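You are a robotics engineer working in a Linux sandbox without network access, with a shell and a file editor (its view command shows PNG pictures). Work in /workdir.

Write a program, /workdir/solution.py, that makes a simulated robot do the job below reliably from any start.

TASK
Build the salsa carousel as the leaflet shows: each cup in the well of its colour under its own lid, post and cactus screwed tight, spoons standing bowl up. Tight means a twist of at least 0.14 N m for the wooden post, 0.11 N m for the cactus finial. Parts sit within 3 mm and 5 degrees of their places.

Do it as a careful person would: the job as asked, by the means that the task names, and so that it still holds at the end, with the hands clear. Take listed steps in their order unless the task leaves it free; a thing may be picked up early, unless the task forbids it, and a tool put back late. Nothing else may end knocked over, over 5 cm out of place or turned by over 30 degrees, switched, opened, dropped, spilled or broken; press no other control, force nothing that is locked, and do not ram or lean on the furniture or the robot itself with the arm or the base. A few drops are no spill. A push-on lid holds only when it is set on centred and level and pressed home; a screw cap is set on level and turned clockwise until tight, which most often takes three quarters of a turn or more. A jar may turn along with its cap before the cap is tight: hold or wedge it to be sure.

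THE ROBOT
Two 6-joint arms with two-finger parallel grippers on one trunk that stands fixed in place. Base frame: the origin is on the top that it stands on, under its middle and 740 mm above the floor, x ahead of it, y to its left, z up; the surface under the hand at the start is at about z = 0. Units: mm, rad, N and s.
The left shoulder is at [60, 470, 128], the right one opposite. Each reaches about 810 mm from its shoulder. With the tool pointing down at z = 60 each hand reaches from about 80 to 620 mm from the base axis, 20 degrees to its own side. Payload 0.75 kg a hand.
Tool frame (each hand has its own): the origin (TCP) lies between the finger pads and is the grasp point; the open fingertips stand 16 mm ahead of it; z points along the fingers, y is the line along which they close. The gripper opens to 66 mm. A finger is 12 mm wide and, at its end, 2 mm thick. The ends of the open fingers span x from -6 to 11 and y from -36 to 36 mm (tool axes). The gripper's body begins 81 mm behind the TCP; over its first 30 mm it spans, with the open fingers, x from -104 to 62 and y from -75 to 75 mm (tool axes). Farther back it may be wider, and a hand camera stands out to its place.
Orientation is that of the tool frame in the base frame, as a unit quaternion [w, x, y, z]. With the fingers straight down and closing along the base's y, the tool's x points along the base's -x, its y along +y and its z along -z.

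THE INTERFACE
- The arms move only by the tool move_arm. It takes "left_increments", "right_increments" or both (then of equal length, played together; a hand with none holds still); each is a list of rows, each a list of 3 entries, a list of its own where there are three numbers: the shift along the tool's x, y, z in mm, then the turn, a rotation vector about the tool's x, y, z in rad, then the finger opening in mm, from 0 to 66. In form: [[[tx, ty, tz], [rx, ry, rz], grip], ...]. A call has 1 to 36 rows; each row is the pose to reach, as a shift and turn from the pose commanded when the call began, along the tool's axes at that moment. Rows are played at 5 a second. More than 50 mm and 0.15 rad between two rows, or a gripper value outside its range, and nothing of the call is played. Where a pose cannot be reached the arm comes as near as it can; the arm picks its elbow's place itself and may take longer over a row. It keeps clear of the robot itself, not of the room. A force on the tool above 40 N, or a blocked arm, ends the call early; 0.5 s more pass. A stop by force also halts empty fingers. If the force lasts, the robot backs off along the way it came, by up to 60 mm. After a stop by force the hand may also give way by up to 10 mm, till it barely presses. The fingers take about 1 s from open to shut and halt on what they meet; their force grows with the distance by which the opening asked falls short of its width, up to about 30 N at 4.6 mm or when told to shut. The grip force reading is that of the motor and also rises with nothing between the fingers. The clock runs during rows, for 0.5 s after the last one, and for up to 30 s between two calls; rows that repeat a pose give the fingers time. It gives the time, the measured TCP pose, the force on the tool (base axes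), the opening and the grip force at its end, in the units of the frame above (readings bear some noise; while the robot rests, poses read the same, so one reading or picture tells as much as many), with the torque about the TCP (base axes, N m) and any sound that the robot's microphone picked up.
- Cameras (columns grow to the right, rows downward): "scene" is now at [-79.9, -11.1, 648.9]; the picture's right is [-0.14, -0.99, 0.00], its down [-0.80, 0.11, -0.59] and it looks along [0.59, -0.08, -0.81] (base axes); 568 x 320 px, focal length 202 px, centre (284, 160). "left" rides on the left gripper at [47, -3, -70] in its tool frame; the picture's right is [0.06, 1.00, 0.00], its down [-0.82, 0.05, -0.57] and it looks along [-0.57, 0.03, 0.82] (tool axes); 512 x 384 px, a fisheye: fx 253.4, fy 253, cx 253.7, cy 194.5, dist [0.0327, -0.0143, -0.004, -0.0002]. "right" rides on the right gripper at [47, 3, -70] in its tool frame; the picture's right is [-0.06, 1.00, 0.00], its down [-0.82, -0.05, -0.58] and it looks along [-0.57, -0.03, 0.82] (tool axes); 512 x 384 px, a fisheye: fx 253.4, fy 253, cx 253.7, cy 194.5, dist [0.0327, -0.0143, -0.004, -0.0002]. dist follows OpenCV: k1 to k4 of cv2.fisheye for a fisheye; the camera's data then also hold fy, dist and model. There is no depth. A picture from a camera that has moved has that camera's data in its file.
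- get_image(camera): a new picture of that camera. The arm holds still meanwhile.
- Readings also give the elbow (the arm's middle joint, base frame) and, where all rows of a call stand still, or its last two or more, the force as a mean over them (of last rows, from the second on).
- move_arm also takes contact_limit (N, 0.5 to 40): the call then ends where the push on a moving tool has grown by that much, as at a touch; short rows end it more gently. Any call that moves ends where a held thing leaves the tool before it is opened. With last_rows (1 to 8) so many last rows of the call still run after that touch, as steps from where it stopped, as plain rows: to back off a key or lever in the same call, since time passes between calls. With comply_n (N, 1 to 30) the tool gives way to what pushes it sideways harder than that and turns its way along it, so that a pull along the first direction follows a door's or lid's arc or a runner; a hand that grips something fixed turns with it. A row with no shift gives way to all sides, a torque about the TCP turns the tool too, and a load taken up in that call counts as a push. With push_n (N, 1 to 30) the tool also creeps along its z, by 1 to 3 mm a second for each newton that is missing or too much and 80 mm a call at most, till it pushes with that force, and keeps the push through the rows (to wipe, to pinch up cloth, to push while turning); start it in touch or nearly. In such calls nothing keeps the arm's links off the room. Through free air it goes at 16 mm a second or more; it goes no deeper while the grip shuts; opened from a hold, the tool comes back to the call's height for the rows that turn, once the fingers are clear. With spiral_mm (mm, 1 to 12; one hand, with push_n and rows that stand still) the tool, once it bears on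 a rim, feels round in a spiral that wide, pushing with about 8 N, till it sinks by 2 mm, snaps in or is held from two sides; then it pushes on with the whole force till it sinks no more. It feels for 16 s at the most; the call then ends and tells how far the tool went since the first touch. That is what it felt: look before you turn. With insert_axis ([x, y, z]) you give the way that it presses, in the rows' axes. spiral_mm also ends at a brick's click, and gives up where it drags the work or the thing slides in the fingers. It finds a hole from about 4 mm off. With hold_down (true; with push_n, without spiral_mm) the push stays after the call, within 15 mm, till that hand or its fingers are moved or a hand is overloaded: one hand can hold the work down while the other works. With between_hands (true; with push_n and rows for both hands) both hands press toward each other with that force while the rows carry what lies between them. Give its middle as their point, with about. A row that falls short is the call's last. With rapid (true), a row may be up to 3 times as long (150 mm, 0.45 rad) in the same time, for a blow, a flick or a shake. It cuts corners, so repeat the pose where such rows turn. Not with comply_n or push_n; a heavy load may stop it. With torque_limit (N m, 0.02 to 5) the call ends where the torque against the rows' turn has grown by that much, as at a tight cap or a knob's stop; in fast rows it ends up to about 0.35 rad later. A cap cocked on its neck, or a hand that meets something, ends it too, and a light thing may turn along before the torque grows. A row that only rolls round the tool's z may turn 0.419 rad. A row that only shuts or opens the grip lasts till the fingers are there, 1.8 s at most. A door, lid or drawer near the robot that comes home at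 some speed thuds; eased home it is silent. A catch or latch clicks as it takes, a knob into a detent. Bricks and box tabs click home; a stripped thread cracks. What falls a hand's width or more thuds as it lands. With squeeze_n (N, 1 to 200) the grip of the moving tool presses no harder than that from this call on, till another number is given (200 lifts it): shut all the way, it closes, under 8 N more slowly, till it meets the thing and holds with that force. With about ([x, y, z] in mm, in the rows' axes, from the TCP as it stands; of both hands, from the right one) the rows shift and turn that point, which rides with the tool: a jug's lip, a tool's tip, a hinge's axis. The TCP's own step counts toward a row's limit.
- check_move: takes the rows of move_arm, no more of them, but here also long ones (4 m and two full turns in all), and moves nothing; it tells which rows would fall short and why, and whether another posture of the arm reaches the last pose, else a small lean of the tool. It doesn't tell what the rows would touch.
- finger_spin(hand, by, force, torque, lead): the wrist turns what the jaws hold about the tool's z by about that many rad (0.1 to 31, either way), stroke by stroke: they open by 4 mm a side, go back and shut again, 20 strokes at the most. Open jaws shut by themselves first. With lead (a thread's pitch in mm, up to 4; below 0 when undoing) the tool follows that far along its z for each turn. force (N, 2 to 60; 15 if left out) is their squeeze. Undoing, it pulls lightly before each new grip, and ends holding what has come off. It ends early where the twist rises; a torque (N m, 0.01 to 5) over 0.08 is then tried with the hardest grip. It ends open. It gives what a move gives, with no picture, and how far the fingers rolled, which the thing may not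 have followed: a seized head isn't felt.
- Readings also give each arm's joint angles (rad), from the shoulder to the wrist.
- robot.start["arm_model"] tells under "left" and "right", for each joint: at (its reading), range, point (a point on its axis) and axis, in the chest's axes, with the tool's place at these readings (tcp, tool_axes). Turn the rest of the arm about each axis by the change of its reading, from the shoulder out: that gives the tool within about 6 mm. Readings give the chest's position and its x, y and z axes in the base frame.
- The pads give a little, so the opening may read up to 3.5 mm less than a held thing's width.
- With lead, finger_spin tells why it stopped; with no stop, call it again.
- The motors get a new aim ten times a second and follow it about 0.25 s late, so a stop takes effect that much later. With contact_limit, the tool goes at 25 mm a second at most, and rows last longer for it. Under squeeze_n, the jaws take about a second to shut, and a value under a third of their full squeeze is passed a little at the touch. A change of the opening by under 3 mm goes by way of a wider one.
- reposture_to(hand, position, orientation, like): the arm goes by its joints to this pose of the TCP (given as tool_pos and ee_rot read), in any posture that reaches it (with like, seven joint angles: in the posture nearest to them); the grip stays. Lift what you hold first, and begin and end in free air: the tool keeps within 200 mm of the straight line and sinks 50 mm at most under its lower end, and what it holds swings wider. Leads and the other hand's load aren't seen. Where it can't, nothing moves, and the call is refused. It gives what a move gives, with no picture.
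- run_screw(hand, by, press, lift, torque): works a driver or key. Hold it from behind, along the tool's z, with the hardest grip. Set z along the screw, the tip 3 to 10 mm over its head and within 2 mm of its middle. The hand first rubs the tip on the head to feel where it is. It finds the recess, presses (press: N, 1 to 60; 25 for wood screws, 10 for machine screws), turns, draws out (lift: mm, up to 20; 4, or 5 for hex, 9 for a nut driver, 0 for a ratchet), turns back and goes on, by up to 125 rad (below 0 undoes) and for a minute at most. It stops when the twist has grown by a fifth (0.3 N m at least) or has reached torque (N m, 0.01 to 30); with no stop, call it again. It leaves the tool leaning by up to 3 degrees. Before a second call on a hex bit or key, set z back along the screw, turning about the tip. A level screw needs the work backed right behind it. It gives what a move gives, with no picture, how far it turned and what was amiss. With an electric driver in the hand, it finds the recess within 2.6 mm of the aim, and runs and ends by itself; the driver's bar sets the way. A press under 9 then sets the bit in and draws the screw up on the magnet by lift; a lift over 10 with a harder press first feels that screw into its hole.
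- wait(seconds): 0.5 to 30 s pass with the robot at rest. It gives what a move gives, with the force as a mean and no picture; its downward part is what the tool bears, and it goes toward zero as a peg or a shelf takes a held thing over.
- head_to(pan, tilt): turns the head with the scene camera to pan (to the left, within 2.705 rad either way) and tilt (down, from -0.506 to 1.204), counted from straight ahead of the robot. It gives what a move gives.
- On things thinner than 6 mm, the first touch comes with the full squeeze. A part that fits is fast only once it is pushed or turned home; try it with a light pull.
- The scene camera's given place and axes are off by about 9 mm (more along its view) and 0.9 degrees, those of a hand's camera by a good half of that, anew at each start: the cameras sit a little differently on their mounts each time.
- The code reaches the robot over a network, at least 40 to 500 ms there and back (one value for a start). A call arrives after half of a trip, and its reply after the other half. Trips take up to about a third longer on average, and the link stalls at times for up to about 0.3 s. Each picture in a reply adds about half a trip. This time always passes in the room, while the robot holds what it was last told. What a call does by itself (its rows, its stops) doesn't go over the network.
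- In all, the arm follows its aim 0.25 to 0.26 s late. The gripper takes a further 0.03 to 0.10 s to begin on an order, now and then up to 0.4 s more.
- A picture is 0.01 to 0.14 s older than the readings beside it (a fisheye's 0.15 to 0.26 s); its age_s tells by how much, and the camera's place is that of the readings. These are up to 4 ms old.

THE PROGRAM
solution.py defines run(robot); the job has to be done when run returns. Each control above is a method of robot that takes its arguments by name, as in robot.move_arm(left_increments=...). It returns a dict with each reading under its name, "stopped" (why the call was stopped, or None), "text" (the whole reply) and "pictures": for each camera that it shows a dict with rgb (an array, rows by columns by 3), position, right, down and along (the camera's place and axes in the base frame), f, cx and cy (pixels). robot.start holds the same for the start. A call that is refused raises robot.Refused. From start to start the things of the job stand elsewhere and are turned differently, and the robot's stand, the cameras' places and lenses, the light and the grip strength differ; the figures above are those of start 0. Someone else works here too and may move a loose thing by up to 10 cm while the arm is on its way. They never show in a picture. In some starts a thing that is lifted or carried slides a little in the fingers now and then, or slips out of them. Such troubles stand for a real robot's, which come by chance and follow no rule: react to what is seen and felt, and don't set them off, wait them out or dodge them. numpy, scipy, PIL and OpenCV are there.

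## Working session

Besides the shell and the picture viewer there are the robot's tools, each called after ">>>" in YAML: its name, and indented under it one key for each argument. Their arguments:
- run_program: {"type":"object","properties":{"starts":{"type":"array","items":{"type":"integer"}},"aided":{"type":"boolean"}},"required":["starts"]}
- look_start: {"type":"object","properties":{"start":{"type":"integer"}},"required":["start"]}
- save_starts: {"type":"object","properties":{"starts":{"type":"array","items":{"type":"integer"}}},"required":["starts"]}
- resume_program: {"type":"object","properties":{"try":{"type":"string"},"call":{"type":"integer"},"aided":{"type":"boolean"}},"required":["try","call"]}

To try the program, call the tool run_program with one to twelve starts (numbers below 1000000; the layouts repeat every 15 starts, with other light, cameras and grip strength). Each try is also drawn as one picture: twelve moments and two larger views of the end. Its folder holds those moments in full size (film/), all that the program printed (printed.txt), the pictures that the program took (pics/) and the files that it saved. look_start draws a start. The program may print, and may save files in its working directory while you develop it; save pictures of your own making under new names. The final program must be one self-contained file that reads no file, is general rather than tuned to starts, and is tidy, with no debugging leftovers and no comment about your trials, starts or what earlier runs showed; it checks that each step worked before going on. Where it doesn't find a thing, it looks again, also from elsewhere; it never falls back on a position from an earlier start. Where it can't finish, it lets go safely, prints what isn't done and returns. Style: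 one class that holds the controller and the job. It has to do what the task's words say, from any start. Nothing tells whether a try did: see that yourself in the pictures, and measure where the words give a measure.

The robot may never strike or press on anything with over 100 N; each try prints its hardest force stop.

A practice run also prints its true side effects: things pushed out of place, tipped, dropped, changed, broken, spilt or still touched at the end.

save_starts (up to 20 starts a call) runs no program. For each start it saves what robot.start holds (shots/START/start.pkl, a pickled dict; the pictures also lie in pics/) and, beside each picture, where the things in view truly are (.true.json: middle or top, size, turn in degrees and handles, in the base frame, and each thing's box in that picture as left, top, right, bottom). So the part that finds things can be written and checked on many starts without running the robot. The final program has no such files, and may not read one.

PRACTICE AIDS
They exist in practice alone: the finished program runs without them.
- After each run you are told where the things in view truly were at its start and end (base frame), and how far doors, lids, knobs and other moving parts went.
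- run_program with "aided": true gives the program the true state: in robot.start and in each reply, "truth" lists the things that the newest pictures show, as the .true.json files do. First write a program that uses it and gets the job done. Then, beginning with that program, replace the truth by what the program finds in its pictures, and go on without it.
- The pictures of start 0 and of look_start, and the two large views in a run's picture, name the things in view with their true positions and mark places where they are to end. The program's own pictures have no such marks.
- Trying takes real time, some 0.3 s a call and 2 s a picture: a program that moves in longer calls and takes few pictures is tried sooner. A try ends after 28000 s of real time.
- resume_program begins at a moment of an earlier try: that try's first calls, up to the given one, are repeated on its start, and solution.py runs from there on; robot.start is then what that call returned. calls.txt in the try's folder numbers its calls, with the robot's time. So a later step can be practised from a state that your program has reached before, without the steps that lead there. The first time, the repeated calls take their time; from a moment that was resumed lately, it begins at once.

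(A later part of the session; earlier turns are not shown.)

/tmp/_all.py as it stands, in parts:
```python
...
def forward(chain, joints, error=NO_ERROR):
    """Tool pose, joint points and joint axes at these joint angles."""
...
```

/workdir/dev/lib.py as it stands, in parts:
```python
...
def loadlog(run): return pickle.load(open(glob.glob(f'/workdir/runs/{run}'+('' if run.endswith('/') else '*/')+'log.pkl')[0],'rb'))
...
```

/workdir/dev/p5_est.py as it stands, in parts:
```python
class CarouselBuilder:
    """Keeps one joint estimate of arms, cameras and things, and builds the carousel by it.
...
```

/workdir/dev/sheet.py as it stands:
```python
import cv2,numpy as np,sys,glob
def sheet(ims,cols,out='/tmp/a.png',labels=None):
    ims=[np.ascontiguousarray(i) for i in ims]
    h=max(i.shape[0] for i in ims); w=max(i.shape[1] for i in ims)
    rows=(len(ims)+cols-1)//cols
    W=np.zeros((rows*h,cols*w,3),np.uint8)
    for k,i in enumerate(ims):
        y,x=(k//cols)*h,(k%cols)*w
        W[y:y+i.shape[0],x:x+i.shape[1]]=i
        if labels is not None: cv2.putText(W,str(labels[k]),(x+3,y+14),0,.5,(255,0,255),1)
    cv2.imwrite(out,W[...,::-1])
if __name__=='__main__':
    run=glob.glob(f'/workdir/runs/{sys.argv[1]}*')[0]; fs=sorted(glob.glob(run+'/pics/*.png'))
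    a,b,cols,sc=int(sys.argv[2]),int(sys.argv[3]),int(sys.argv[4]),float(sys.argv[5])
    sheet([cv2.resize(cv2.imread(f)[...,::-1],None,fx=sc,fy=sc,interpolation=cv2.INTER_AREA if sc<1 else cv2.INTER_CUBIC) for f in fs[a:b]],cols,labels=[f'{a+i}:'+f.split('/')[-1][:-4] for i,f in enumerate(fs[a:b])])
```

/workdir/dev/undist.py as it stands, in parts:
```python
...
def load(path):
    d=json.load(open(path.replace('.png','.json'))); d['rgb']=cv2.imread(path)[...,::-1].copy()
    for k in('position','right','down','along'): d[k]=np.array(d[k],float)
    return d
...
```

```bash
cd /workdir/runs; head -120 011_start19/dev.txt | sed -E 's/look (left|right) (\[[^]]*\]) (True|False) .*FAIL/look \2 \3 FAIL/; s/miss \[[^]]*\]//' | cut -c1-210
```

```text
[437] PLAN post ('left', np.float64(3.4), 0) cpu 1.5
[438]   play l 18 at [436.7 106.6 140.9]  w 61.7 F [ 1.9 -1.9  4.4] Tz -0.01  j5 79.0 79.8
[439] look ['post'] True FAIL:  yaws [-173.0, 172.0, None, None]
[440]   play l 5 at [413.8  95.8 130.6]  w 61.7 F [ 13.4 -14.8   1.3] Tz 0.0  j5 82.4 83.1
[441] look ['post'] True FAIL:  yaws [-173.0, 172.0, None, None]
[442]   play l 11 at [393.1  84.2 119.3]  w 61.7 F [ 7.9 -9.2 -0.4] Tz -0.01  j5 84.9 85.2
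[443]   play l 8 at [392.4  84.2 120.5]  w 61.7 F [ 2.3 -3.2  4.6] Tz 0.01  j5 84.4 84.7
[444]   play l 8 at [394.6  84.5 121.7]  w 61.7 F [-0.1 -0.5  3.1] Tz 0.01  j5 84.4 85.0
[445] look ['post'] True FAIL:  yaws [-173.0, 172.0, None, None]
[446]   play l 7 at [393.5  84.7 119.5]  w 61.7 F [ 3.8 -3.1  4.4] Tz -0.03  j5 84.8 85.4
[447]   play l 8 at [392.6  83.8 121.1]  w 61.7 F [ 2.3 -2.7  4.9] Tz 0.04  j5 84.7 85.2
[448]   play l 8 at [393.8  84.5 119.6]  w 61.7 F [ 2.2 -2.8  4.4] Tz -0.01  j5 84.9 85.4
[449] look ['post'] True FAIL:  yaws [-173.0, 172.0, None, None]
[450]   play l 8 at [394.5  84.9 121.2]  w 61.7 F [ 2.8 -4.2  4. ] Tz 0.01  j5 84.9 85.5
[451]   play l 8 at [392.1  82.6 121.2]  w 61.7 F [ 3.3 -3.3  4.1] Tz -0.03  j5 85.3 85.6
[452]   play l 8 at [393.7  84.5 119.7]  w 61.7 F [-2.5  2.6  2.1] Tz 0.02  j5 84.9 85.0
[453] look ['post'] True FAIL:  yaws [-173.0, 172.0, None, None]
[454]   play l 8 at [393.8  84.9 121.7]  w 61.7 F [ 2.2 -2.4  4.5] Tz -0.01  j5 84.9 85.4
[455]   play l 7 at [393.8  83.4 119.7]  w 61.7 F [-6.3  8.1 -1.9] Tz 0.0  j5 85.1 85.7
[456]   play l 8 at [392.6  84.9 118.9]  w 61.7 F [ 3.2 -3.6  2.9] Tz -0.02  j5 85.4 85.8
[457]   play l 0 at [393.   83.8 118.9]  w 22.7 F [-0.1  0.3  2.1] Tz -0.01  j5 85.4 85.8
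[458]   play l 8 at [392.9  84.3 118.4]  w 22.7 F [-1.3  0.2  1.4] Tz 0.07 contact j5 55.5 55.6
[459]   play l 8 at [393.3  84.8 118.1]  w 22.7 F [-1.6  1.   0.1] Tz 0.03 contact j5 25.5 25.6
[460]   play l 8 at [393.9  85.1 117.9]  w 22.7 F [-0.8  1.   2.1] Tz 0.05 contact j5 -4.5 -4.4
[461]   play l 8 at [394.1  85.2 117.9]  w 22.7 F [-2.1  3.2  1.3] Tz 0.08 contact j5 -34.4 -34.4
[462]   play l 8 at [394.7  84.8 117.5]  w 22.8 F [ 7.1 -8.4  6.5] Tz 0.04 contact j5 -64.7 -64.4
[463]   play l 8 at [395.1  84.5 117.4]  w 22.8 F [ 2.8 -3.2  1.9] Tz 0.08 contact j5 -94.4 -94.3
[464]   play l 0 at [394.8  84.5 117.3]  w 61.9 F [ 1.2 -1.5  1.4] Tz 0.04  j5 -94.5 -94.3
[465] look ['post'] True FAIL:yellow cup  yaws [-173.0, 172.0, None, None]
[465] SITS post True [0.4 0.2 5.9] 0.2
[467]   play l 13 at [392.7  86.2 115.6]  w 61.9 F [-6.6  8.2 -3.6] Tz -0.03  j5 85.1 85.9
[468]   play l 0 at [393.7  84.4 115.8]  w 23.0 F [-1.8  1.6 -0.7] Tz 0.02  j5 85.2 85.9
[469]   play l 8 at [393.8  84.3 115.8]  w 23.0 F [-3.2  3.  -0.9] Tz 0.03 contact j5 55.6 55.7
[470]   play l 8 at [393.8  84.5 115.7]  w 23.0 F [-4.5  6.  -0.3] Tz 0.09 contact j5 25.8 25.7
[471]   play l 8 at [394.   84.3 115.5]  w 23.0 F [ 2.2 -2.9  0.2] Tz 0.06 contact j5 -4.4 -4.3
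[472]   play l 8 at [394.   84.1 115.5]  w 23.0 F [-1.2  0.   0.1] Tz 0.04 contact j5 -34.6 -34.3
[473]   play l 8 at [394.   84.  115.4]  w 23.0 F [ 7.1 -7.8  2.5] Tz 0.04 contact j5 -64.5 -64.3
[474]   play l 8 at [393.8  84.1 115.3]  w 23.0 F [ 7.3 -9.3  0.8] Tz 0.02 contact j5 -94.8 -94.3
[475]   play l 0 at [393.4  83.9 115.2]  w 61.9 F [ 5.5 -7.7  1.6] Tz 0.01  j5 -94.8 -94.3
[476] look ['post'] True FAIL:yellow cup  yaws [-173.0, 172.0, None, None]
[476] SITS post True [0.5 0.3 5.2] 0.3
[478]   play l 13 at [392.5  85.7 114. ]  w 61.9 F [-3.4  5.  -1.4] Tz 0.0  j5 85.4 85.9
[479]   play l 0 at [393.4  84.2 114.5]  w 22.8 F [-2.6  3.   0. ] Tz -0.03  j5 85.4 85.9
[480]   play l 8 at [393.4  84.5 114.2]  w 22.8 F [-2.7  3.1 -0.2] Tz 0.02 contact j5 55.5 55.7
[481]   play l 8 at [393.6  84.4 114. ]  w 22.8 F [-1.5  2.   1.3] Tz 0.03 contact j5 25.6 25.7
[482]   play l 8 at [393.8  84.5 114. ]  w 22.8 F [-2.4  2.7  0.2] Tz 0.03 contact j5 -4.5 -4.3
[483]   play l 8 at [393.9  84.4 114. ]  w 22.8 F [  9.7 -10.6   5.1] Tz 0.05 contact j5 -34.3 -34.3
[484]   play l 8 at [393.9  84.3 114. ]  w 22.8 F [-2.5  4.9  0.3] Tz 0.0 contact j5 -64.5 -64.3
[485]   play l 8 at [394.   84.2 113.9]  w 22.8 F [ 4.3 -5.5  0.2] Tz 0.07 contact j5 -94.5 -94.3
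[486]   play l 0 at [393.2  84.8 114. ]  w 61.8 F [-0.6  1.2 -0.8] Tz 0.01  j5 -94.9 -94.3
[487] look ['post'] True FAIL:yellow cup  yaws [-173.0, 172.0, None, None]
[487] SITS post True [0.8 0.4 4.7] 0.4
[489]   play l 13 at [393.4  85.5 114.7]  w 61.8 F [ 5.1 -4.5  1.6] Tz -0.02  j5 85.0 85.9
[490]   play l 0 at [393.7  84.6 114.8]  w 22.9 F [0.8 0.1 0.3] Tz -0.03  j5 85.5 85.9
[491]   play l 8 at [393.8  84.5 114.7]  w 22.9 F [ 8.  -9.9  2.7] Tz 0.05 contact j5 55.7 55.7
[492]   play l 8 at [393.9  84.4 114.6]  w 22.9 F [ 6.9 -9.3  1.1] Tz 0.04 contact j5 25.5 25.7
[493]   play l 8 at [393.9  84.3 114.4]  w 22.9 F [ 2.3 -3.7  0. ] Tz 0.02 contact j5 -4.6 -4.3
[494]   play l 8 at [393.7  84.3 114.4]  w 22.9 F [ 2.  -2.8  0.1] Tz 0.03 contact j5 -34.6 -34.3
[495]   play l 8 at [393.6  84.2 114.3]  w 22.9 F [ 2.8 -3.2  0.9] Tz 0.03 contact j5 -64.5 -64.3
[496]   play l 8 at [393.6  84.  114.2]  w 22.9 F [-1.6  2.7 -0.7] Tz 0.04 contact j5 -94.2 -94.3
[497]   play l 0 at [392.9  84.3 114.3]  w 61.8 F [-1.1  0.1 -1. ] Tz 0.01  j5 -94.7 -94.3
[498] look ['post'] True FAIL:  yaws [-173.0, 172.0, None, None]
[498] SITS post True [0.9 0.4 4.2] 0.4
[500]   play l 13 at [392.1  85.8 115.2]  w 61.8 F [-6.7  7.3 -2.8] Tz 0.0  j5 85.0 85.9
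[501]   play l 0 at [393.   84.5 115.1]  w 22.8 F [-5.6  5.  -0.5] Tz -0.03  j5 85.4 85.9
[502]   play l 8 at [393.1  84.7 115. ]  w 22.8 F [ 10.2 -11.8   6.7] Tz 0.07 contact j5 55.5 55.7
[503]   play l 8 at [393.3  84.8 114.9]  w 22.8 F [-0.6  0.3  0.1] Tz 0.02 contact j5 25.6 25.7
[504]   play l 8 at [393.5  84.8 114.9]  w 22.8 F [ 2.9 -3.6  0.4] Tz 0.06 contact j5 -4.6 -4.3
[505]   play l 8 at [393.7  84.7 114.8]  w 22.7 F [-0.5  0.1 -0.2] Tz 0.0 contact j5 -34.5 -34.3
[506]   play l 8 at [394.   84.5 114.7]  w 22.8 F [-0.1  0.3 -0.1] Tz 0.06 contact j5 -64.5 -64.3
[507]   play l 8 at [393.9  84.4 114.6]  w 22.8 F [-0.7  1.7 -0.1] Tz 0.05 contact j5 -94.3 -94.3
[508]   play l 0 at [393.6  84.2 114.8]  w 61.8 F [-5.4  5.6 -2.5] Tz 0.0  j5 -94.7 -94.3
[509] look ['post'] True FAIL:  yaws [-173.0, 172.0, None, None]
[509] SITS post True [1.  0.4 3.6] 0.4
[511]   play l 13 at [392.7  86.1 114.4]  w 61.8 F [-6.3  7.6 -3.8] Tz -0.05  j5 85.2 85.9
[512]   play l 0 at [393.4  84.8 114.4]  w 22.8 F [ 2.7 -3.2  0.7] Tz 0.02  j5 85.3 85.9
[513]   play l 8 at [393.6  84.8 114.2]  w 22.8 F [-2.6  1.9 -0.2] Tz 0.03 contact j5 55.5 55.7
[514]   play l 8 at [393.6  84.7 114.2]  w 22.8 F [-4.5  4.9 -0.9] Tz 0.07 contact j5 25.7 25.7
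[515]   play l 8 at [393.8  84.4 114.1]  w 22.8 F [ 5.4 -7.8 -0.7] Tz -0.01 contact j5 -4.5 -4.3
[516]   play l 8 at [393.7  84.3 114. ]  w 22.8 F [ 0.6 -0.3 -3.3] Tz 0.05 contact j5 -34.2 -34.3
[517]   play l 8 at [393.6  84.2 113.9]  w 22.8 F [ 3.9 -5.4  0.3] Tz 0.03 contact j5 -64.2 -64.3
[518]   play l 8 at [393.4  84.2 113.9]  w 22.8 F [ 2.2 -1.9  0.7] Tz 0.02 contact j5 -94.7 -94.3
[519]   play l 0 at [393.1  84.2 114.1]  w 61.9 F [ 0.6 -1.9 -0.8] Tz 0.01  j5 -94.7 -94.3
[520] look ['post'] True FAIL:  yaws [-173.0, 172.0, None, None]
[520] SITS post True [1.  0.5 3. ] 0.3
[522]   play l 13 at [392.4  86.5 112.6]  w 61.9 F [ 6.1 -5.8  0.1] Tz -0.03  j5 85.2 85.9
[523]   play l 0 at [393.2  84.8 113. ]  w 22.8 F [-0.6  0.2  0. ] Tz 0.01  j5 85.2 85.9
[524]   play l 8 at [393.3  84.9 112.9]  w 22.8 F [ 11.8 -13.2   5.1] Tz 0.07 contact j5 55.5 55.7
[525]   play l 8 at [393.4  84.8 112.9]  w 22.8 F [0.  1.3 0.4] Tz 0.03 contact j5 25.2 25.7
[526]   play l 8 at [393.5  84.7 112.8]  w 22.8 F [-4.2  3.7 -0.7] Tz 0.02 contact j5 -4.5 -4.3
[527]   play l 8 at [393.6  84.5 112.8]  w 22.8 F [ 3.5 -4.7 -0.2] Tz 0.01 contact j5 -34.6 -34.3
[528]   play l 8 at [393.5  84.4 112.7]  w 22.8 F [ 3.7 -3.6 -1. ] Tz 0.1 contact j5 -64.2 -64.3
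[529]   play l 8 at [393.3  84.4 112.6]  w 22.8 F [ 2.7 -3.5  1. ] Tz 0.04 contact j5 -94.3 -94.3
[530]   play l 0 at [392.2  85.3 112.8]  w 62.0 F [-5.7  5.7 -2.9] Tz 0.04  j5 -94.7 -94.3
[531] look ['post'] True FAIL:yellow cup  yaws [-173.0, 172.0, None, None]
[531] SITS post True [1.1 0.5 2.4] 0.3
[533]   play l 13 at [392.6  85.8 114.1]  w 62.0 F [  7.4 -10.3   2.3] Tz -0.04  j5 85.2 85.9
[534]   play l 0 at [393.   85.1 114. ]  w 22.7 F [ 4.  -3.9 -0.4] Tz -0.01  j5 85.2 85.9
[535]   play l 8 at [393.3  85.  113.9]  w 22.7 F [-3.5  3.1  0.8] Tz 0.04 contact j5 55.5 55.7
[536]   play l 8 at [393.4  85.1 113.6]  w 22.7 F [ 6.4 -7.4  1.7] Tz 0.05 contact j5 25.6 25.7
[537]   play l 8 at [393.5  85.  113.6]  w 22.7 F [ 5.1 -5.4 -0.4] Tz 0.05 contact j5 -4.3 -4.3
[538]   play l 8 at [393.5  84.8 113.5]  w 22.7 F [-2.   1.8  0.3] Tz 0.04 contact j5 -34.4 -34.3
[539]   play l 8 at [393.5  84.7 113.5]  w 22.7 F [-3.2  2.1  0.1] Tz 0.07 contact j5 -64.0 -64.3
[540]   play l 8 at [393.4  84.5 113.4]  w 22.7 F [-1.6  3.1 -0.1] Tz 0.31 contact j5 -92.6 -94.3
[541]   play l 0 at [393.3  84.7 113.7]  w 61.9 F [-2.2  2.9 -2.9] Tz 0.01  j5 -94.3 -94.3
[542] look ['post'] True FAIL:yellow cup  yaws [-173.0, 172.0, None, None]
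[542] SITS post True [1.1 0.5 1.7] 0.2
[544]   play l 13 at [393.   85.7 114.6]  w 61.9 F [ 5.6 -5.   1.2] Tz 0.04  j5 85.3 85.9
[545]   play l 0 at [393.1  85.2 114.8]  w 22.8 F [ 1.7 -3.8  0.2] Tz -0.03  j5 85.4 85.9
[546] TEXT move_arm stopped in row 6 (left hand): the torque grew by the amount asked; the commanded pose is now the measured one ['stopped in row 6 (left hand): the torque grew by the amount asked; the command
[546]   play l 8 at [393.7  85.3 114.8]  w 22.9 F [ 2.4 -2.7  1.1] Tz -0.19 contact j5 70.4 70.4
[547]   play l 0 at [393.8  85.3 114.8]  w 22.9 F [ 2.9 -2.3  1.6] Tz -0.22 contact j5 70.5 70.4
[548]   play l 4 at [393.9  85.2 114.7]  w 22.9 F [ 1.4 -1.7  0. ] Tz 0.13 contact j5 70.5 68.3
[549]   play l 0 at [393.9  85.2 114.7]  w 22.9 F [ 0.9 -1.8 -0.3] Tz 0.15 contact j5 70.4 68.3
[550]   play l 4 at [393.9  85.2 114.7]  w 22.9 F [ 1.1 -1.6  0.4] Tz 0.24 contact j5 69.5 66.3
[551]   play l 0 at [393.9  85.2 114.7]  w 22.9 F [ 0.6 -1.3 -0.3] Tz 0.24 contact j5 69.4 66.3
[552]   play l 4 at [394.   85.2 114.8]  w 22.9 F [ 2.9 -4.2  2.2] Tz 0.35 contact j5 67.7 64.3
[553]   play l 3 at [394.   85.2 114.8]  w 22.9 F [ 2.  -1.3 -0.4] Tz -0.13 contact j5 67.8 67.5
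[554]   play l 0 at [394.   85.2 114.8]  w 61.8 F [ 1.2 -1.8  0.3] Tz -0.01  j5 68.6 67.5
[555] look ['post'] True FAIL:  yaws [-173.0, 172.0, None, None]
```

```bash
cd /workdir/runs; tail -n +121 011_start19/dev.txt | sed -E 's/look (left|right) (\[[^]]*\]) (True|False) .*(cactus:[^ ]*).*FAIL/look \2 \3 \4 FAIL/; s/miss \[[^]]*\]//' | grep -v "play l 8 at .*contact" | cut -c1-190 | head -120; tail -5 011_start19/calls.txt | cut -c1-200
```

```text
[555] SITS post True [0.8 0.7 0.8] 0.4
[556]   play l 0 at [394.6  85.1 115.2]  w 61.8 F [-0.3 -1.1  0.1] Tz -0.04  j5 68.6 67.5
[557]   play l 9 at [443.3  98.  131.4]  w 61.8 F [-13.1  12.9  -4.8] Tz -0.01  j5 63.7 62.5
[557] CHECKPOINT post t 1335.2 cpu 30 wall 1274
[557] PLAN cactus ('left', np.float64(3.2), 12) cpu 0.6
[558]   play l 16 at [429.8 457.1 115.2]  w 65.9 F [11.1 -0.6  0.6] Tz 0.01  j5 2.2 1.3
[559] look ['cactus'] True cactus:0.83/0.1/1.2 FAIL:  yaws [-173.0, 172.0, None, None]
[560]   play l 6 at [447. 458.  77.]  w 65.9 F [-8.1  1.7  0.9] Tz -0.03  j5 2.7 2.8
[561] look ['cactus'] True cactus:0.78/0.3/1.2 FAIL:  yaws [-173.0, 172.0, None, None]
[562]   play l 9 at [452.3 456.3  55.5]  w 65.9 F [0.9 0.7 5. ] Tz 0.0  j5 4.5 4.4
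[563]   play l 8 at [452.4 458.3  55.4]  w 65.9 F [1.5 0.3 4.7] Tz 0.0  j5 4.1 3.9
[564]   play l 8 at [451.9 456.6  56.4]  w 65.9 F [ 1.  -0.8  5.1] Tz 0.04  j5 4.6 4.3
[565] look ['cactus'] True cactus:0.67/0.5/0.8 FAIL:  yaws [-173.0, 172.0, None, None]
[566]   play l 0 at [451.  456.8  55.4]  w 46.8 F [1.6 1.3 4. ] Tz 0.04  j5 4.7 4.3
[567]   play l 8 at [450.7 456.9  86.1]  w 46.8 F [ 1.  -0.3 -7.1] Tz 0.01  j5 4.8 4.3
[568] look ['cactus'] True cactus:0.75/1.0/1.5 FAIL:  yaws [-173.0, 172.0, None, None]
[569]   play l 19 at [398.2  81.  227.2]  w 46.8 F [-9.2 12.5 -7.9] Tz 0.0  j5 1.3 -0.2
[570] look ['cactus', 'turntable'] True cactus:0.63/1.3/1.2 FAIL:  turntable err [-1.2 -0.2  0. ] tilt 0/0.2 yaws [-173.0, 172.0, None, None]
[571]   play l 5 at [393.   83.5 216.6]  w 46.8 F [ 11.2 -13.8   4.8] Tz 0.01  j5 -4.7 -6.2
[572] look ['cactus'] True cactus:0.62/0.4/0.6 FAIL:post  yaws [-173.0, 172.0, None, None]
[573]   play l 5 at [393.7  84.7 208.1]  w 46.8 F [ 11.1 -13.5   3.6] Tz 0.03  j5 -4.9 -6.5
[574]   play l 6 at [394.2  84.4 201.9]  w 46.5 F [  9.  -10.5   7. ] Tz 0.02 contact j5 -5.3 -6.7
[575]   play l 4 at [394.1  84.6 201.8]  w 46.5 F [ 8.3 -9.9  9. ] Tz 0.01 contact j5 -5.4 -6.8
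[575] LOWERED cactus [ 1.1 -0.7  6.7] 1.5
[576]   play l 2 at [393.9  84.5 201.8]  w 46.5 F [ 10.5 -12.8   4.7] Tz -0.02  j5 -5.4 -7.0
[577]   play l 0 at [393.7  85.  201.9]  w 57.5 F [ 11.  -12.8   4.6] Tz -0.05  j5 -5.4 -7.0
[578]   play l 9 at [386.   97.1 260.5]  w 57.5 F [ 0.8 -0.7 -6.6] Tz 0.07  j5 -5.5 -6.8
[579] look ['cactus'] True cactus:0.76/2.5/2.3 FAIL:post  yaws [-173.0, 172.0, None, None]
[579] SITS cactus True [-0.3 -0.3  6.6] 0.2
[579] PLAN cactus ('left', np.float64(3.4), 0) cpu 0.5
[580]   play l 20 at [433.  113.1 186.4]  w 62.5 F [ 16.4 -16.    6.2] Tz -0.02  j5 81.4 80.3
[581] look ['cactus'] True cactus:0.92/2.3/5.6!56 FAIL:  yaws [-173.0, 172.0, None, None]
[582]   play l 5 at [413.8  95.4 177.2]  w 62.5 F [ 14.3 -14.8   5.1] Tz -0.02  j5 79.4 77.9
[583] look ['cactus'] True cactus:0.73/0.8/1.3 FAIL:  yaws [-173.0, 172.0, None, None]
[584]   play l 11 at [393.7  83.6 166.9]  w 62.5 F [ 7.5 -7.8  0.5] Tz -0.04  j5 80.7 79.8
[585]   play l 8 at [392.   84.4 170.2]  w 62.5 F [ 7.6 -8.1  2.5] Tz 0.0  j5 81.3 80.1
[586]   play l 6 at [392.7  84.4 163.3]  w 62.5 F [ 12.7 -14.    4.7] Tz -0.01  j5 81.3 79.9
[587] look ['cactus'] True cactus:0.68/0.9/1.3 FAIL:post  yaws [-173.0, 172.0, None, None]
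[588]   play l 9 at [393.1  84.9 169.1]  w 62.5 F [ 12.1 -12.2   4. ] Tz -0.01  j5 80.9 79.8
[589]   play l 7 at [391.8  84.8 167.5]  w 62.5 F [ 8.2 -9.5  2.6] Tz 0.01  j5 81.4 80.2
[590] look ['cactus'] True cactus:0.68/0.3/0.9 FAIL:  yaws [-173.0, 172.0, None, None]
[591]   play l 1 at [392.2  84.3 167.1]  w 62.5 F [ 11.1 -12.5   4.8] Tz 0.04  j5 81.2 79.8
[592]   play l 0 at [391.9  84.5 166. ]  w 20.7 F [ 9.2 -9.8  1.6] Tz -0.02  j5 81.0 79.8
[599]   play l 0 at [391.   83.4 165.8]  w 61.9 F [ 5.1 -6.7 -0.7] Tz 0.05  j5 -98.7 -100.2
[600] look ['cactus'] True cactus:0.71/1.1/0.3 FAIL:  yaws [-173.0, 172.0, None, None]
[600] SITS cactus True [-0.2 -0.6  6. ] 1.0
[602]   play l 13 at [389.7  84.7 166.9]  w 61.9 F [-6.1  6.6 -5.2] Tz -0.06  j5 81.0 80.0
[603]   play l 0 at [384.5  80.6 167.1]  w 14.6 F [ 3.9 -6.7  1.2] Tz 0.0  j5 81.4 80.0
[603] SETBACK the fingers did not close on the cactus close_on < tighten < advance < logged
[604]   play l 0 at [388.5  83.7 167.4]  w 31.6 F [ 4.1 -4.8  1.7] Tz -0.01  j5 81.4 80.0
[605]   play l 9 at [436.7 106.6 182.6]  w 31.6 F [-14.5  12.3  -6.3] Tz 0.07  j5 75.9 74.6
[605] PLAN cactus ('left', np.float64(3.6), 0) cpu 1.0
[606]   play l 1 at [437.3 108.6 185.6]  w 61.4 F [ 13.8 -12.8   4.7] Tz 0.01  j5 76.5 75.4
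[607] look ['cactus'] True cactus:0.80/2.0/5.8!69 FAIL:  yaws [-173.0, 172.0, None, None]
[608]   play l 5 at [410.4  97.5 175.8]  w 61.4 F [ 13.  -13.1   4.1] Tz -0.05  j5 84.4 83.4
[609] look ['cactus'] True cactus:0.69/0.7/0.9 FAIL:  yaws [-173.0, 172.0, None, None]
[610]   play l 10 at [392.8  83.9 166.7]  w 61.4 F [ 12.6 -14.4   4.9] Tz -0.02  j5 87.1 86.0
[611] look ['cactus'] True cactus:0.67/0.3/0.9 FAIL:post  yaws [-173.0, 172.0, None, None]
[612]   play l 1 at [392.3  84.4 166.4]  w 61.4 F [ 12.5 -13.8   4. ] Tz -0.07  j5 87.1 85.7
[613]   play l 0 at [392.1  84.7 166.4]  w 20.8 F [ 11.7 -12.9   1.3] Tz -0.03  j5 87.1 85.7
[620]   play l 0 at [392.6  85.7 167.5]  w 62.2 F [-5.1  4.9 -5. ] Tz -0.02  j5 -93.0 -94.3
[621] look ['cactus'] True cactus:0.81/1.0/0.1 FAIL:  yaws [-173.0, 171.0, None, None]
[621] SITS cactus True [-0.5 -0.7  5.6] 1.2
[623]   play l 13 at [391.1  85.4 166.1]  w 62.2 F [ 3.5 -5.1 -0.1] Tz -0.06  j5 87.1 85.9
[624]   play l 0 at [391.4  84.5 167. ]  w 21.2 F [ 0.1 -0.1 -0.6] Tz -0.06  j5 87.2 85.9
[631]   play l 0 at [391.2  84.1 170.1]  w 62.3 F [-2.6  2.5 -3.7] Tz 0.03  j5 -93.0 -94.3
[632] look ['cactus'] True cactus:0.74/0.8/1.1 FAIL:  yaws [-173.0, 171.0, None, None]
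[632] SITS cactus True [-0.3 -0.7  5. ] 1.0
[634]   play l 13 at [390.9  84.  169.6]  w 62.3 F [-6.   6.8 -6.2] Tz 0.01  j5 87.0 85.9
[635]   play l 0 at [390.9  84.  169.8]  w 20.7 F [-1.1  1.   0.7] Tz 0.04  j5 86.8 85.9
[642]   play l 0 at [392.7  84.6 169.7]  w 62.1 F [ 3.  -3.1 -1.2] Tz 0.05  j5 -92.8 -94.3
[643] look ['cactus'] True cactus:0.67/2.5/5.1!42 FAIL:  yaws [-173.0, 171.0, None, None]
[643] SITS cactus True [1.8 0.9 4.4] 2.3
[645]   play l 13 at [390.8  84.1 173.1]  w 62.1 F [ 2.6 -1.7  1.8] Tz -0.03  j5 87.2 85.9
[646]   play l 0 at [390.2  83.5 173.2]  w 14.5 F [ 0.8 -1.2  0.8] Tz 0.0  j5 87.4 85.9
[646] SETBACK the fingers did not close on the cactus close_on < tighten < advance < logged
[647]   play l 0 at [390.3  83.5 173.3]  w 31.5 F [-4.6  4.1 -2.5] Tz -0.01  j5 87.4 85.9
[648]   play l 9 at [434.3 112.7 185.3]  w 31.5 F [-12.9  11.6  -7. ] Tz 0.02  j5 81.6 80.3
[648] PLAN cactus ('left', np.float64(3.7), 0) cpu 0.6
[649]   play l 5 at [421.7 125.8 186.7]  w 61.7 F [ 14.3 -13.8   4.4] Tz -0.06  j5 104.5 103.6
[650] look ['cactus'] True cactus:0.82/2.7/5.1!20 FAIL:  yaws [-173.0, 171.0, None, None]
[651]   play l 5 at [402.8 105.7 176.5]  w 61.7 F [ 1.6 -0.8  4.9] Tz -0.02  j5 113.6 112.8
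[652] look ['cactus'] True cactus:0.69/2.7/3.1!16 FAIL:  yaws [-173.0, 171.0, None, None]
[653]   play l 11 at [394.2  83.9 165.8]  w 61.7 F [-6.3  7.6 -1. ] Tz 0.0  j5 118.3 117.2
[654]   play l 7 at [391.9  84.5 166.2]  w 61.7 F [ 11.2 -12.4   4.4] Tz 0.05  j5 118.0 116.8
[655]   play l 7 at [392.4  84.4 166. ]  w 61.7 F [  9.  -11.5   4.3] Tz 0.05  j5 118.3 117.0
[656] look ['cactus'] True cactus:0.69/1.0/0.7 FAIL:  yaws [-173.0, 171.0, None, None]
[657]   play l 7 at [392.   85.5 158.8]  w 61.7 F [ 13.3 -15.7   4. ] Tz 0.01  j5 117.7 116.6
[658]   play l 10 at [392.7  83.8 171. ]  w 61.7 F [  8.9 -11.2   3.7] Tz -0.03  j5 118.3 117.1
[659]   play l 4 at [392.5  85.1 157.7]  w 61.7 F [-3.   3.9  0.2] Tz 0.0  j5 117.8 116.7
[660] look ['cactus'] True cactus:0.65/0.8/0.6 FAIL:  yaws [-173.0, 171.0, None, None]
[661]   play l 10 at [391.7  84.6 166.3]  w 61.7 F [ 12.7 -15.2   3.5] Tz -0.01  j5 118.2 117.1
[662]   play l 7 at [392.4  85.  165.3]  w 61.7 F [ 11.8 -14.7   3.8] Tz 0.01  j5 118.1 116.8
[663] look ['cactus'] True cactus:0.70/0.2/0.4 FAIL:  yaws [-173.0, 171.0, None, None]
[664]   play l 2 at [392.4  84.9 165.2]  w 61.7 F [ 11.2 -14.1   4. ] Tz 0.03  j5 103.0 101.7
[665]   play l 0 at [392.3  85.  165.3]  w 20.8 F [ 11.3 -12.8   2.9] Tz 0.01  j5 103.0 101.7
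[671]   play l 5 at [391.8  84.8 165.3]  w 20.8 F [ 2.5 -3.3  0.4] Tz 0.05 contact j5 -61.7 -63.7
[672]   play l 0 at [391.5  85.3 165.6]  w 62.4 F [ 2.4 -3.4 -2.5] Tz 0.04  j5 -62.4 -63.7
[673] look ['cactus'] True cactus:0.69/0.5/1.4 FAIL:post  yaws [-174.0, 171.0, None, None]
[673] SITS cactus True [-0.3 -0.   4.5] 0.3
[675]   play l 13 at [392.2  86.9 168.4]  w 62.4 F [ 3.7 -3.5 -1.1] Tz -0.04  j5 117.4 116.5
[676]   play l 0 at [392.3  86.5 168.5]  w 20.7 F [ 4.4 -6.   0.4] Tz 0.02  j5 117.8 116.5
[683]   play l 0 at [392.   85.2 168.3]  w 61.9 F [ 1.4 -1.5 -0.5] Tz 0.03  j5 -62.5 -63.6
[684] look ['cactus'] True cactus:0.75/1.8/1.1 FAIL:  yaws [-174.0, 171.0, None, None]
[684] SITS cactus True [-0.   0.5  3.5] 0.8
[686]   play l 13 at [391.9  86.9 168.6]  w 61.9 F [ 4.  -4.2  0.8] Tz -0.01  j5 117.2 116.5
[687]   play l 0 at [392.1  86.7 168.8]  w 20.5 F [ 4.2 -6.4  0.5] Tz -0.04  j5 117.5 116.5
[694]   play l 0 at [391.5  84.9 170.7]  w 62.0 F [ 0.1 -0.1 -0.3] Tz 0.0  j5 -62.3 -63.5
[695] look ['cactus'] True cactus:0.56/0.6/2.4 FAIL:post  yaws [-174.0, 171.0, None, None]
[695] SITS cactus True [0.  0.6 3.5] 0.7
[697]   play l 13 at [392.3  87.1 170.6]  w 62.0 F [-3.8  4.8 -3.2] Tz -0.02  j5 117.9 116.7
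[698]   play l 0 at [391.9  86.9 170.7]  w 14.5 F [-3.2  3.2 -0.3] Tz -0.02  j5 117.9 116.7
[698] SETBACK the fingers did not close on the cactus close_on < tighten < advance < logged
[699]   play l 0 at [392.   87.  170.7]  w 31.7 F [-3.1  3.  -1.5] Tz -0.02  j5 117.9 116.7
[700]   play l 9 at [412.9 129.5 184.8]  w 31.7 F [ 11.4 -12.3   2.2] Tz 0.02  j5 112.5 111.1
[700] PLAN cactus ('left', np.float64(3.7), 0) cpu 0.7
[701]   play l 12 at [348.1  65.2 182.6]  w 61.9 F [ 11.3 -16.5   4.3] Tz 0.03  j5 83.1 81.9
[702] look ['cactus'] True cactus:0.63/5.0/11.2!113 FAIL:  yaws [-174.0, 171.0, None, None]
[703]   play l 4 at [371.4  69.5 173.2]  w 61.9 F [-10.5  13.   -4.8] Tz 0.02  j5 91.6 90.7
[704] look left ['cactus'] False turntable:0.72/0.3/0.2 post:0.66/0.9/0.6 yellow lid:1.00/0.6/0.1 yellow cup:1.00/0.6/0.5 red lid:1.00/0.3/0.2 red cup:0.62/0.1/0.2 blue cup:0.68/0.2/0.2 blue
702 1699.1 s get_image
703 1702.8 s move_arm
704 1703.0 s get_image
705 1707.6 s move_arm
706 1710.3 s move_arm
```

```bash
cd /workdir/dev; cat > t_fr.py <<'E'
from lib import *
ST=pickle.load(open('/workdir/shots/1/start.pkl','rb')); b=CarouselBuilder(SimpleNamespace(start=ST)); CH={a.name:a.chain for a in b.arms}
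def data(run):
    L=loadlog(run); out=[]; seg={'left':0,'right':0}
    for e in L:
        if e[1]=='move_arm':
            r=e[3]; k=e[2]
            if r['stopped'] or 'out of reach' in r['text']: seg['left' if 'left_increments' in k else 'right']+=1
        if e[1]=='play':
            a,d=e[2],e[3]; tool,pts,ax=forward(CH[a],d['q']); J=np.hstack([np.cross(ax,tool[:3,3]-pts)/1000,ax]).T
            w=np.r_[r[a+'_force'],r[a+'_wrist_torque']]
            out.append(SimpleNamespace(n=e[0],arm=a,seg=seg[a],tau=-J.T@w,tool=tool,J=J,**d))
    return out
if __name__=='__main__':
  for run in sys.argv[1:]:
    D=data(run+'/')
    for a in('left','right'):
      for sg in sorted({d.seg for d in D if d.arm==a}):
        E=[d for d in D if d.arm==a and d.seg==sg and not d.held]
        if len(E)<25: continue
        s=f'{run} {a} {sg} n={len(E)}'
        for j in range(6):
            q=np.array([d.q for d in E]); y=np.array([d.cmd[j]-d.q[j] for d in E])*1000; t=np.array([d.tau[j] for d in E])
            X=np.c_[t,np.ones(len(E)),np.sin(q[:,1]+.2),np.sin(q[:,1]+q[:,2]),np.sin(q[:,1]+q[:,2]+q[:,4])]
            c=np.linalg.lstsq(X,y,rcond=None)[0]; s+=f' | 1/K {c[0]:.1f} sd {y.std():.1f}>{(y-X@c).std():.1f} t {np.percentile(abs(t),80):.2f}'
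        print(s)
E
python3 t_fr.py 010_start1 010_start17 010_start19 011_start19 010_start20
```

```text
Traceback (most recent call last):
  File "/workdir/dev/t_fr.py", line 16, in <module>
    D=data(run+'/')
  File "/workdir/dev/t_fr.py", line 12, in data
    out.append(SimpleNamespace(n=e[0],arm=a,seg=seg[a],tau=-J.T@w,tool=tool,J=J,**d))
               ~~~~~~~~~~~~~~~^^^^^^^^^^^^^^^^^^^^^^^^^^^^^^^^^^^^^^^^^^^^^^^^^^^^^^
TypeError: types.SimpleNamespace() got multiple values for keyword argument 'n'
```

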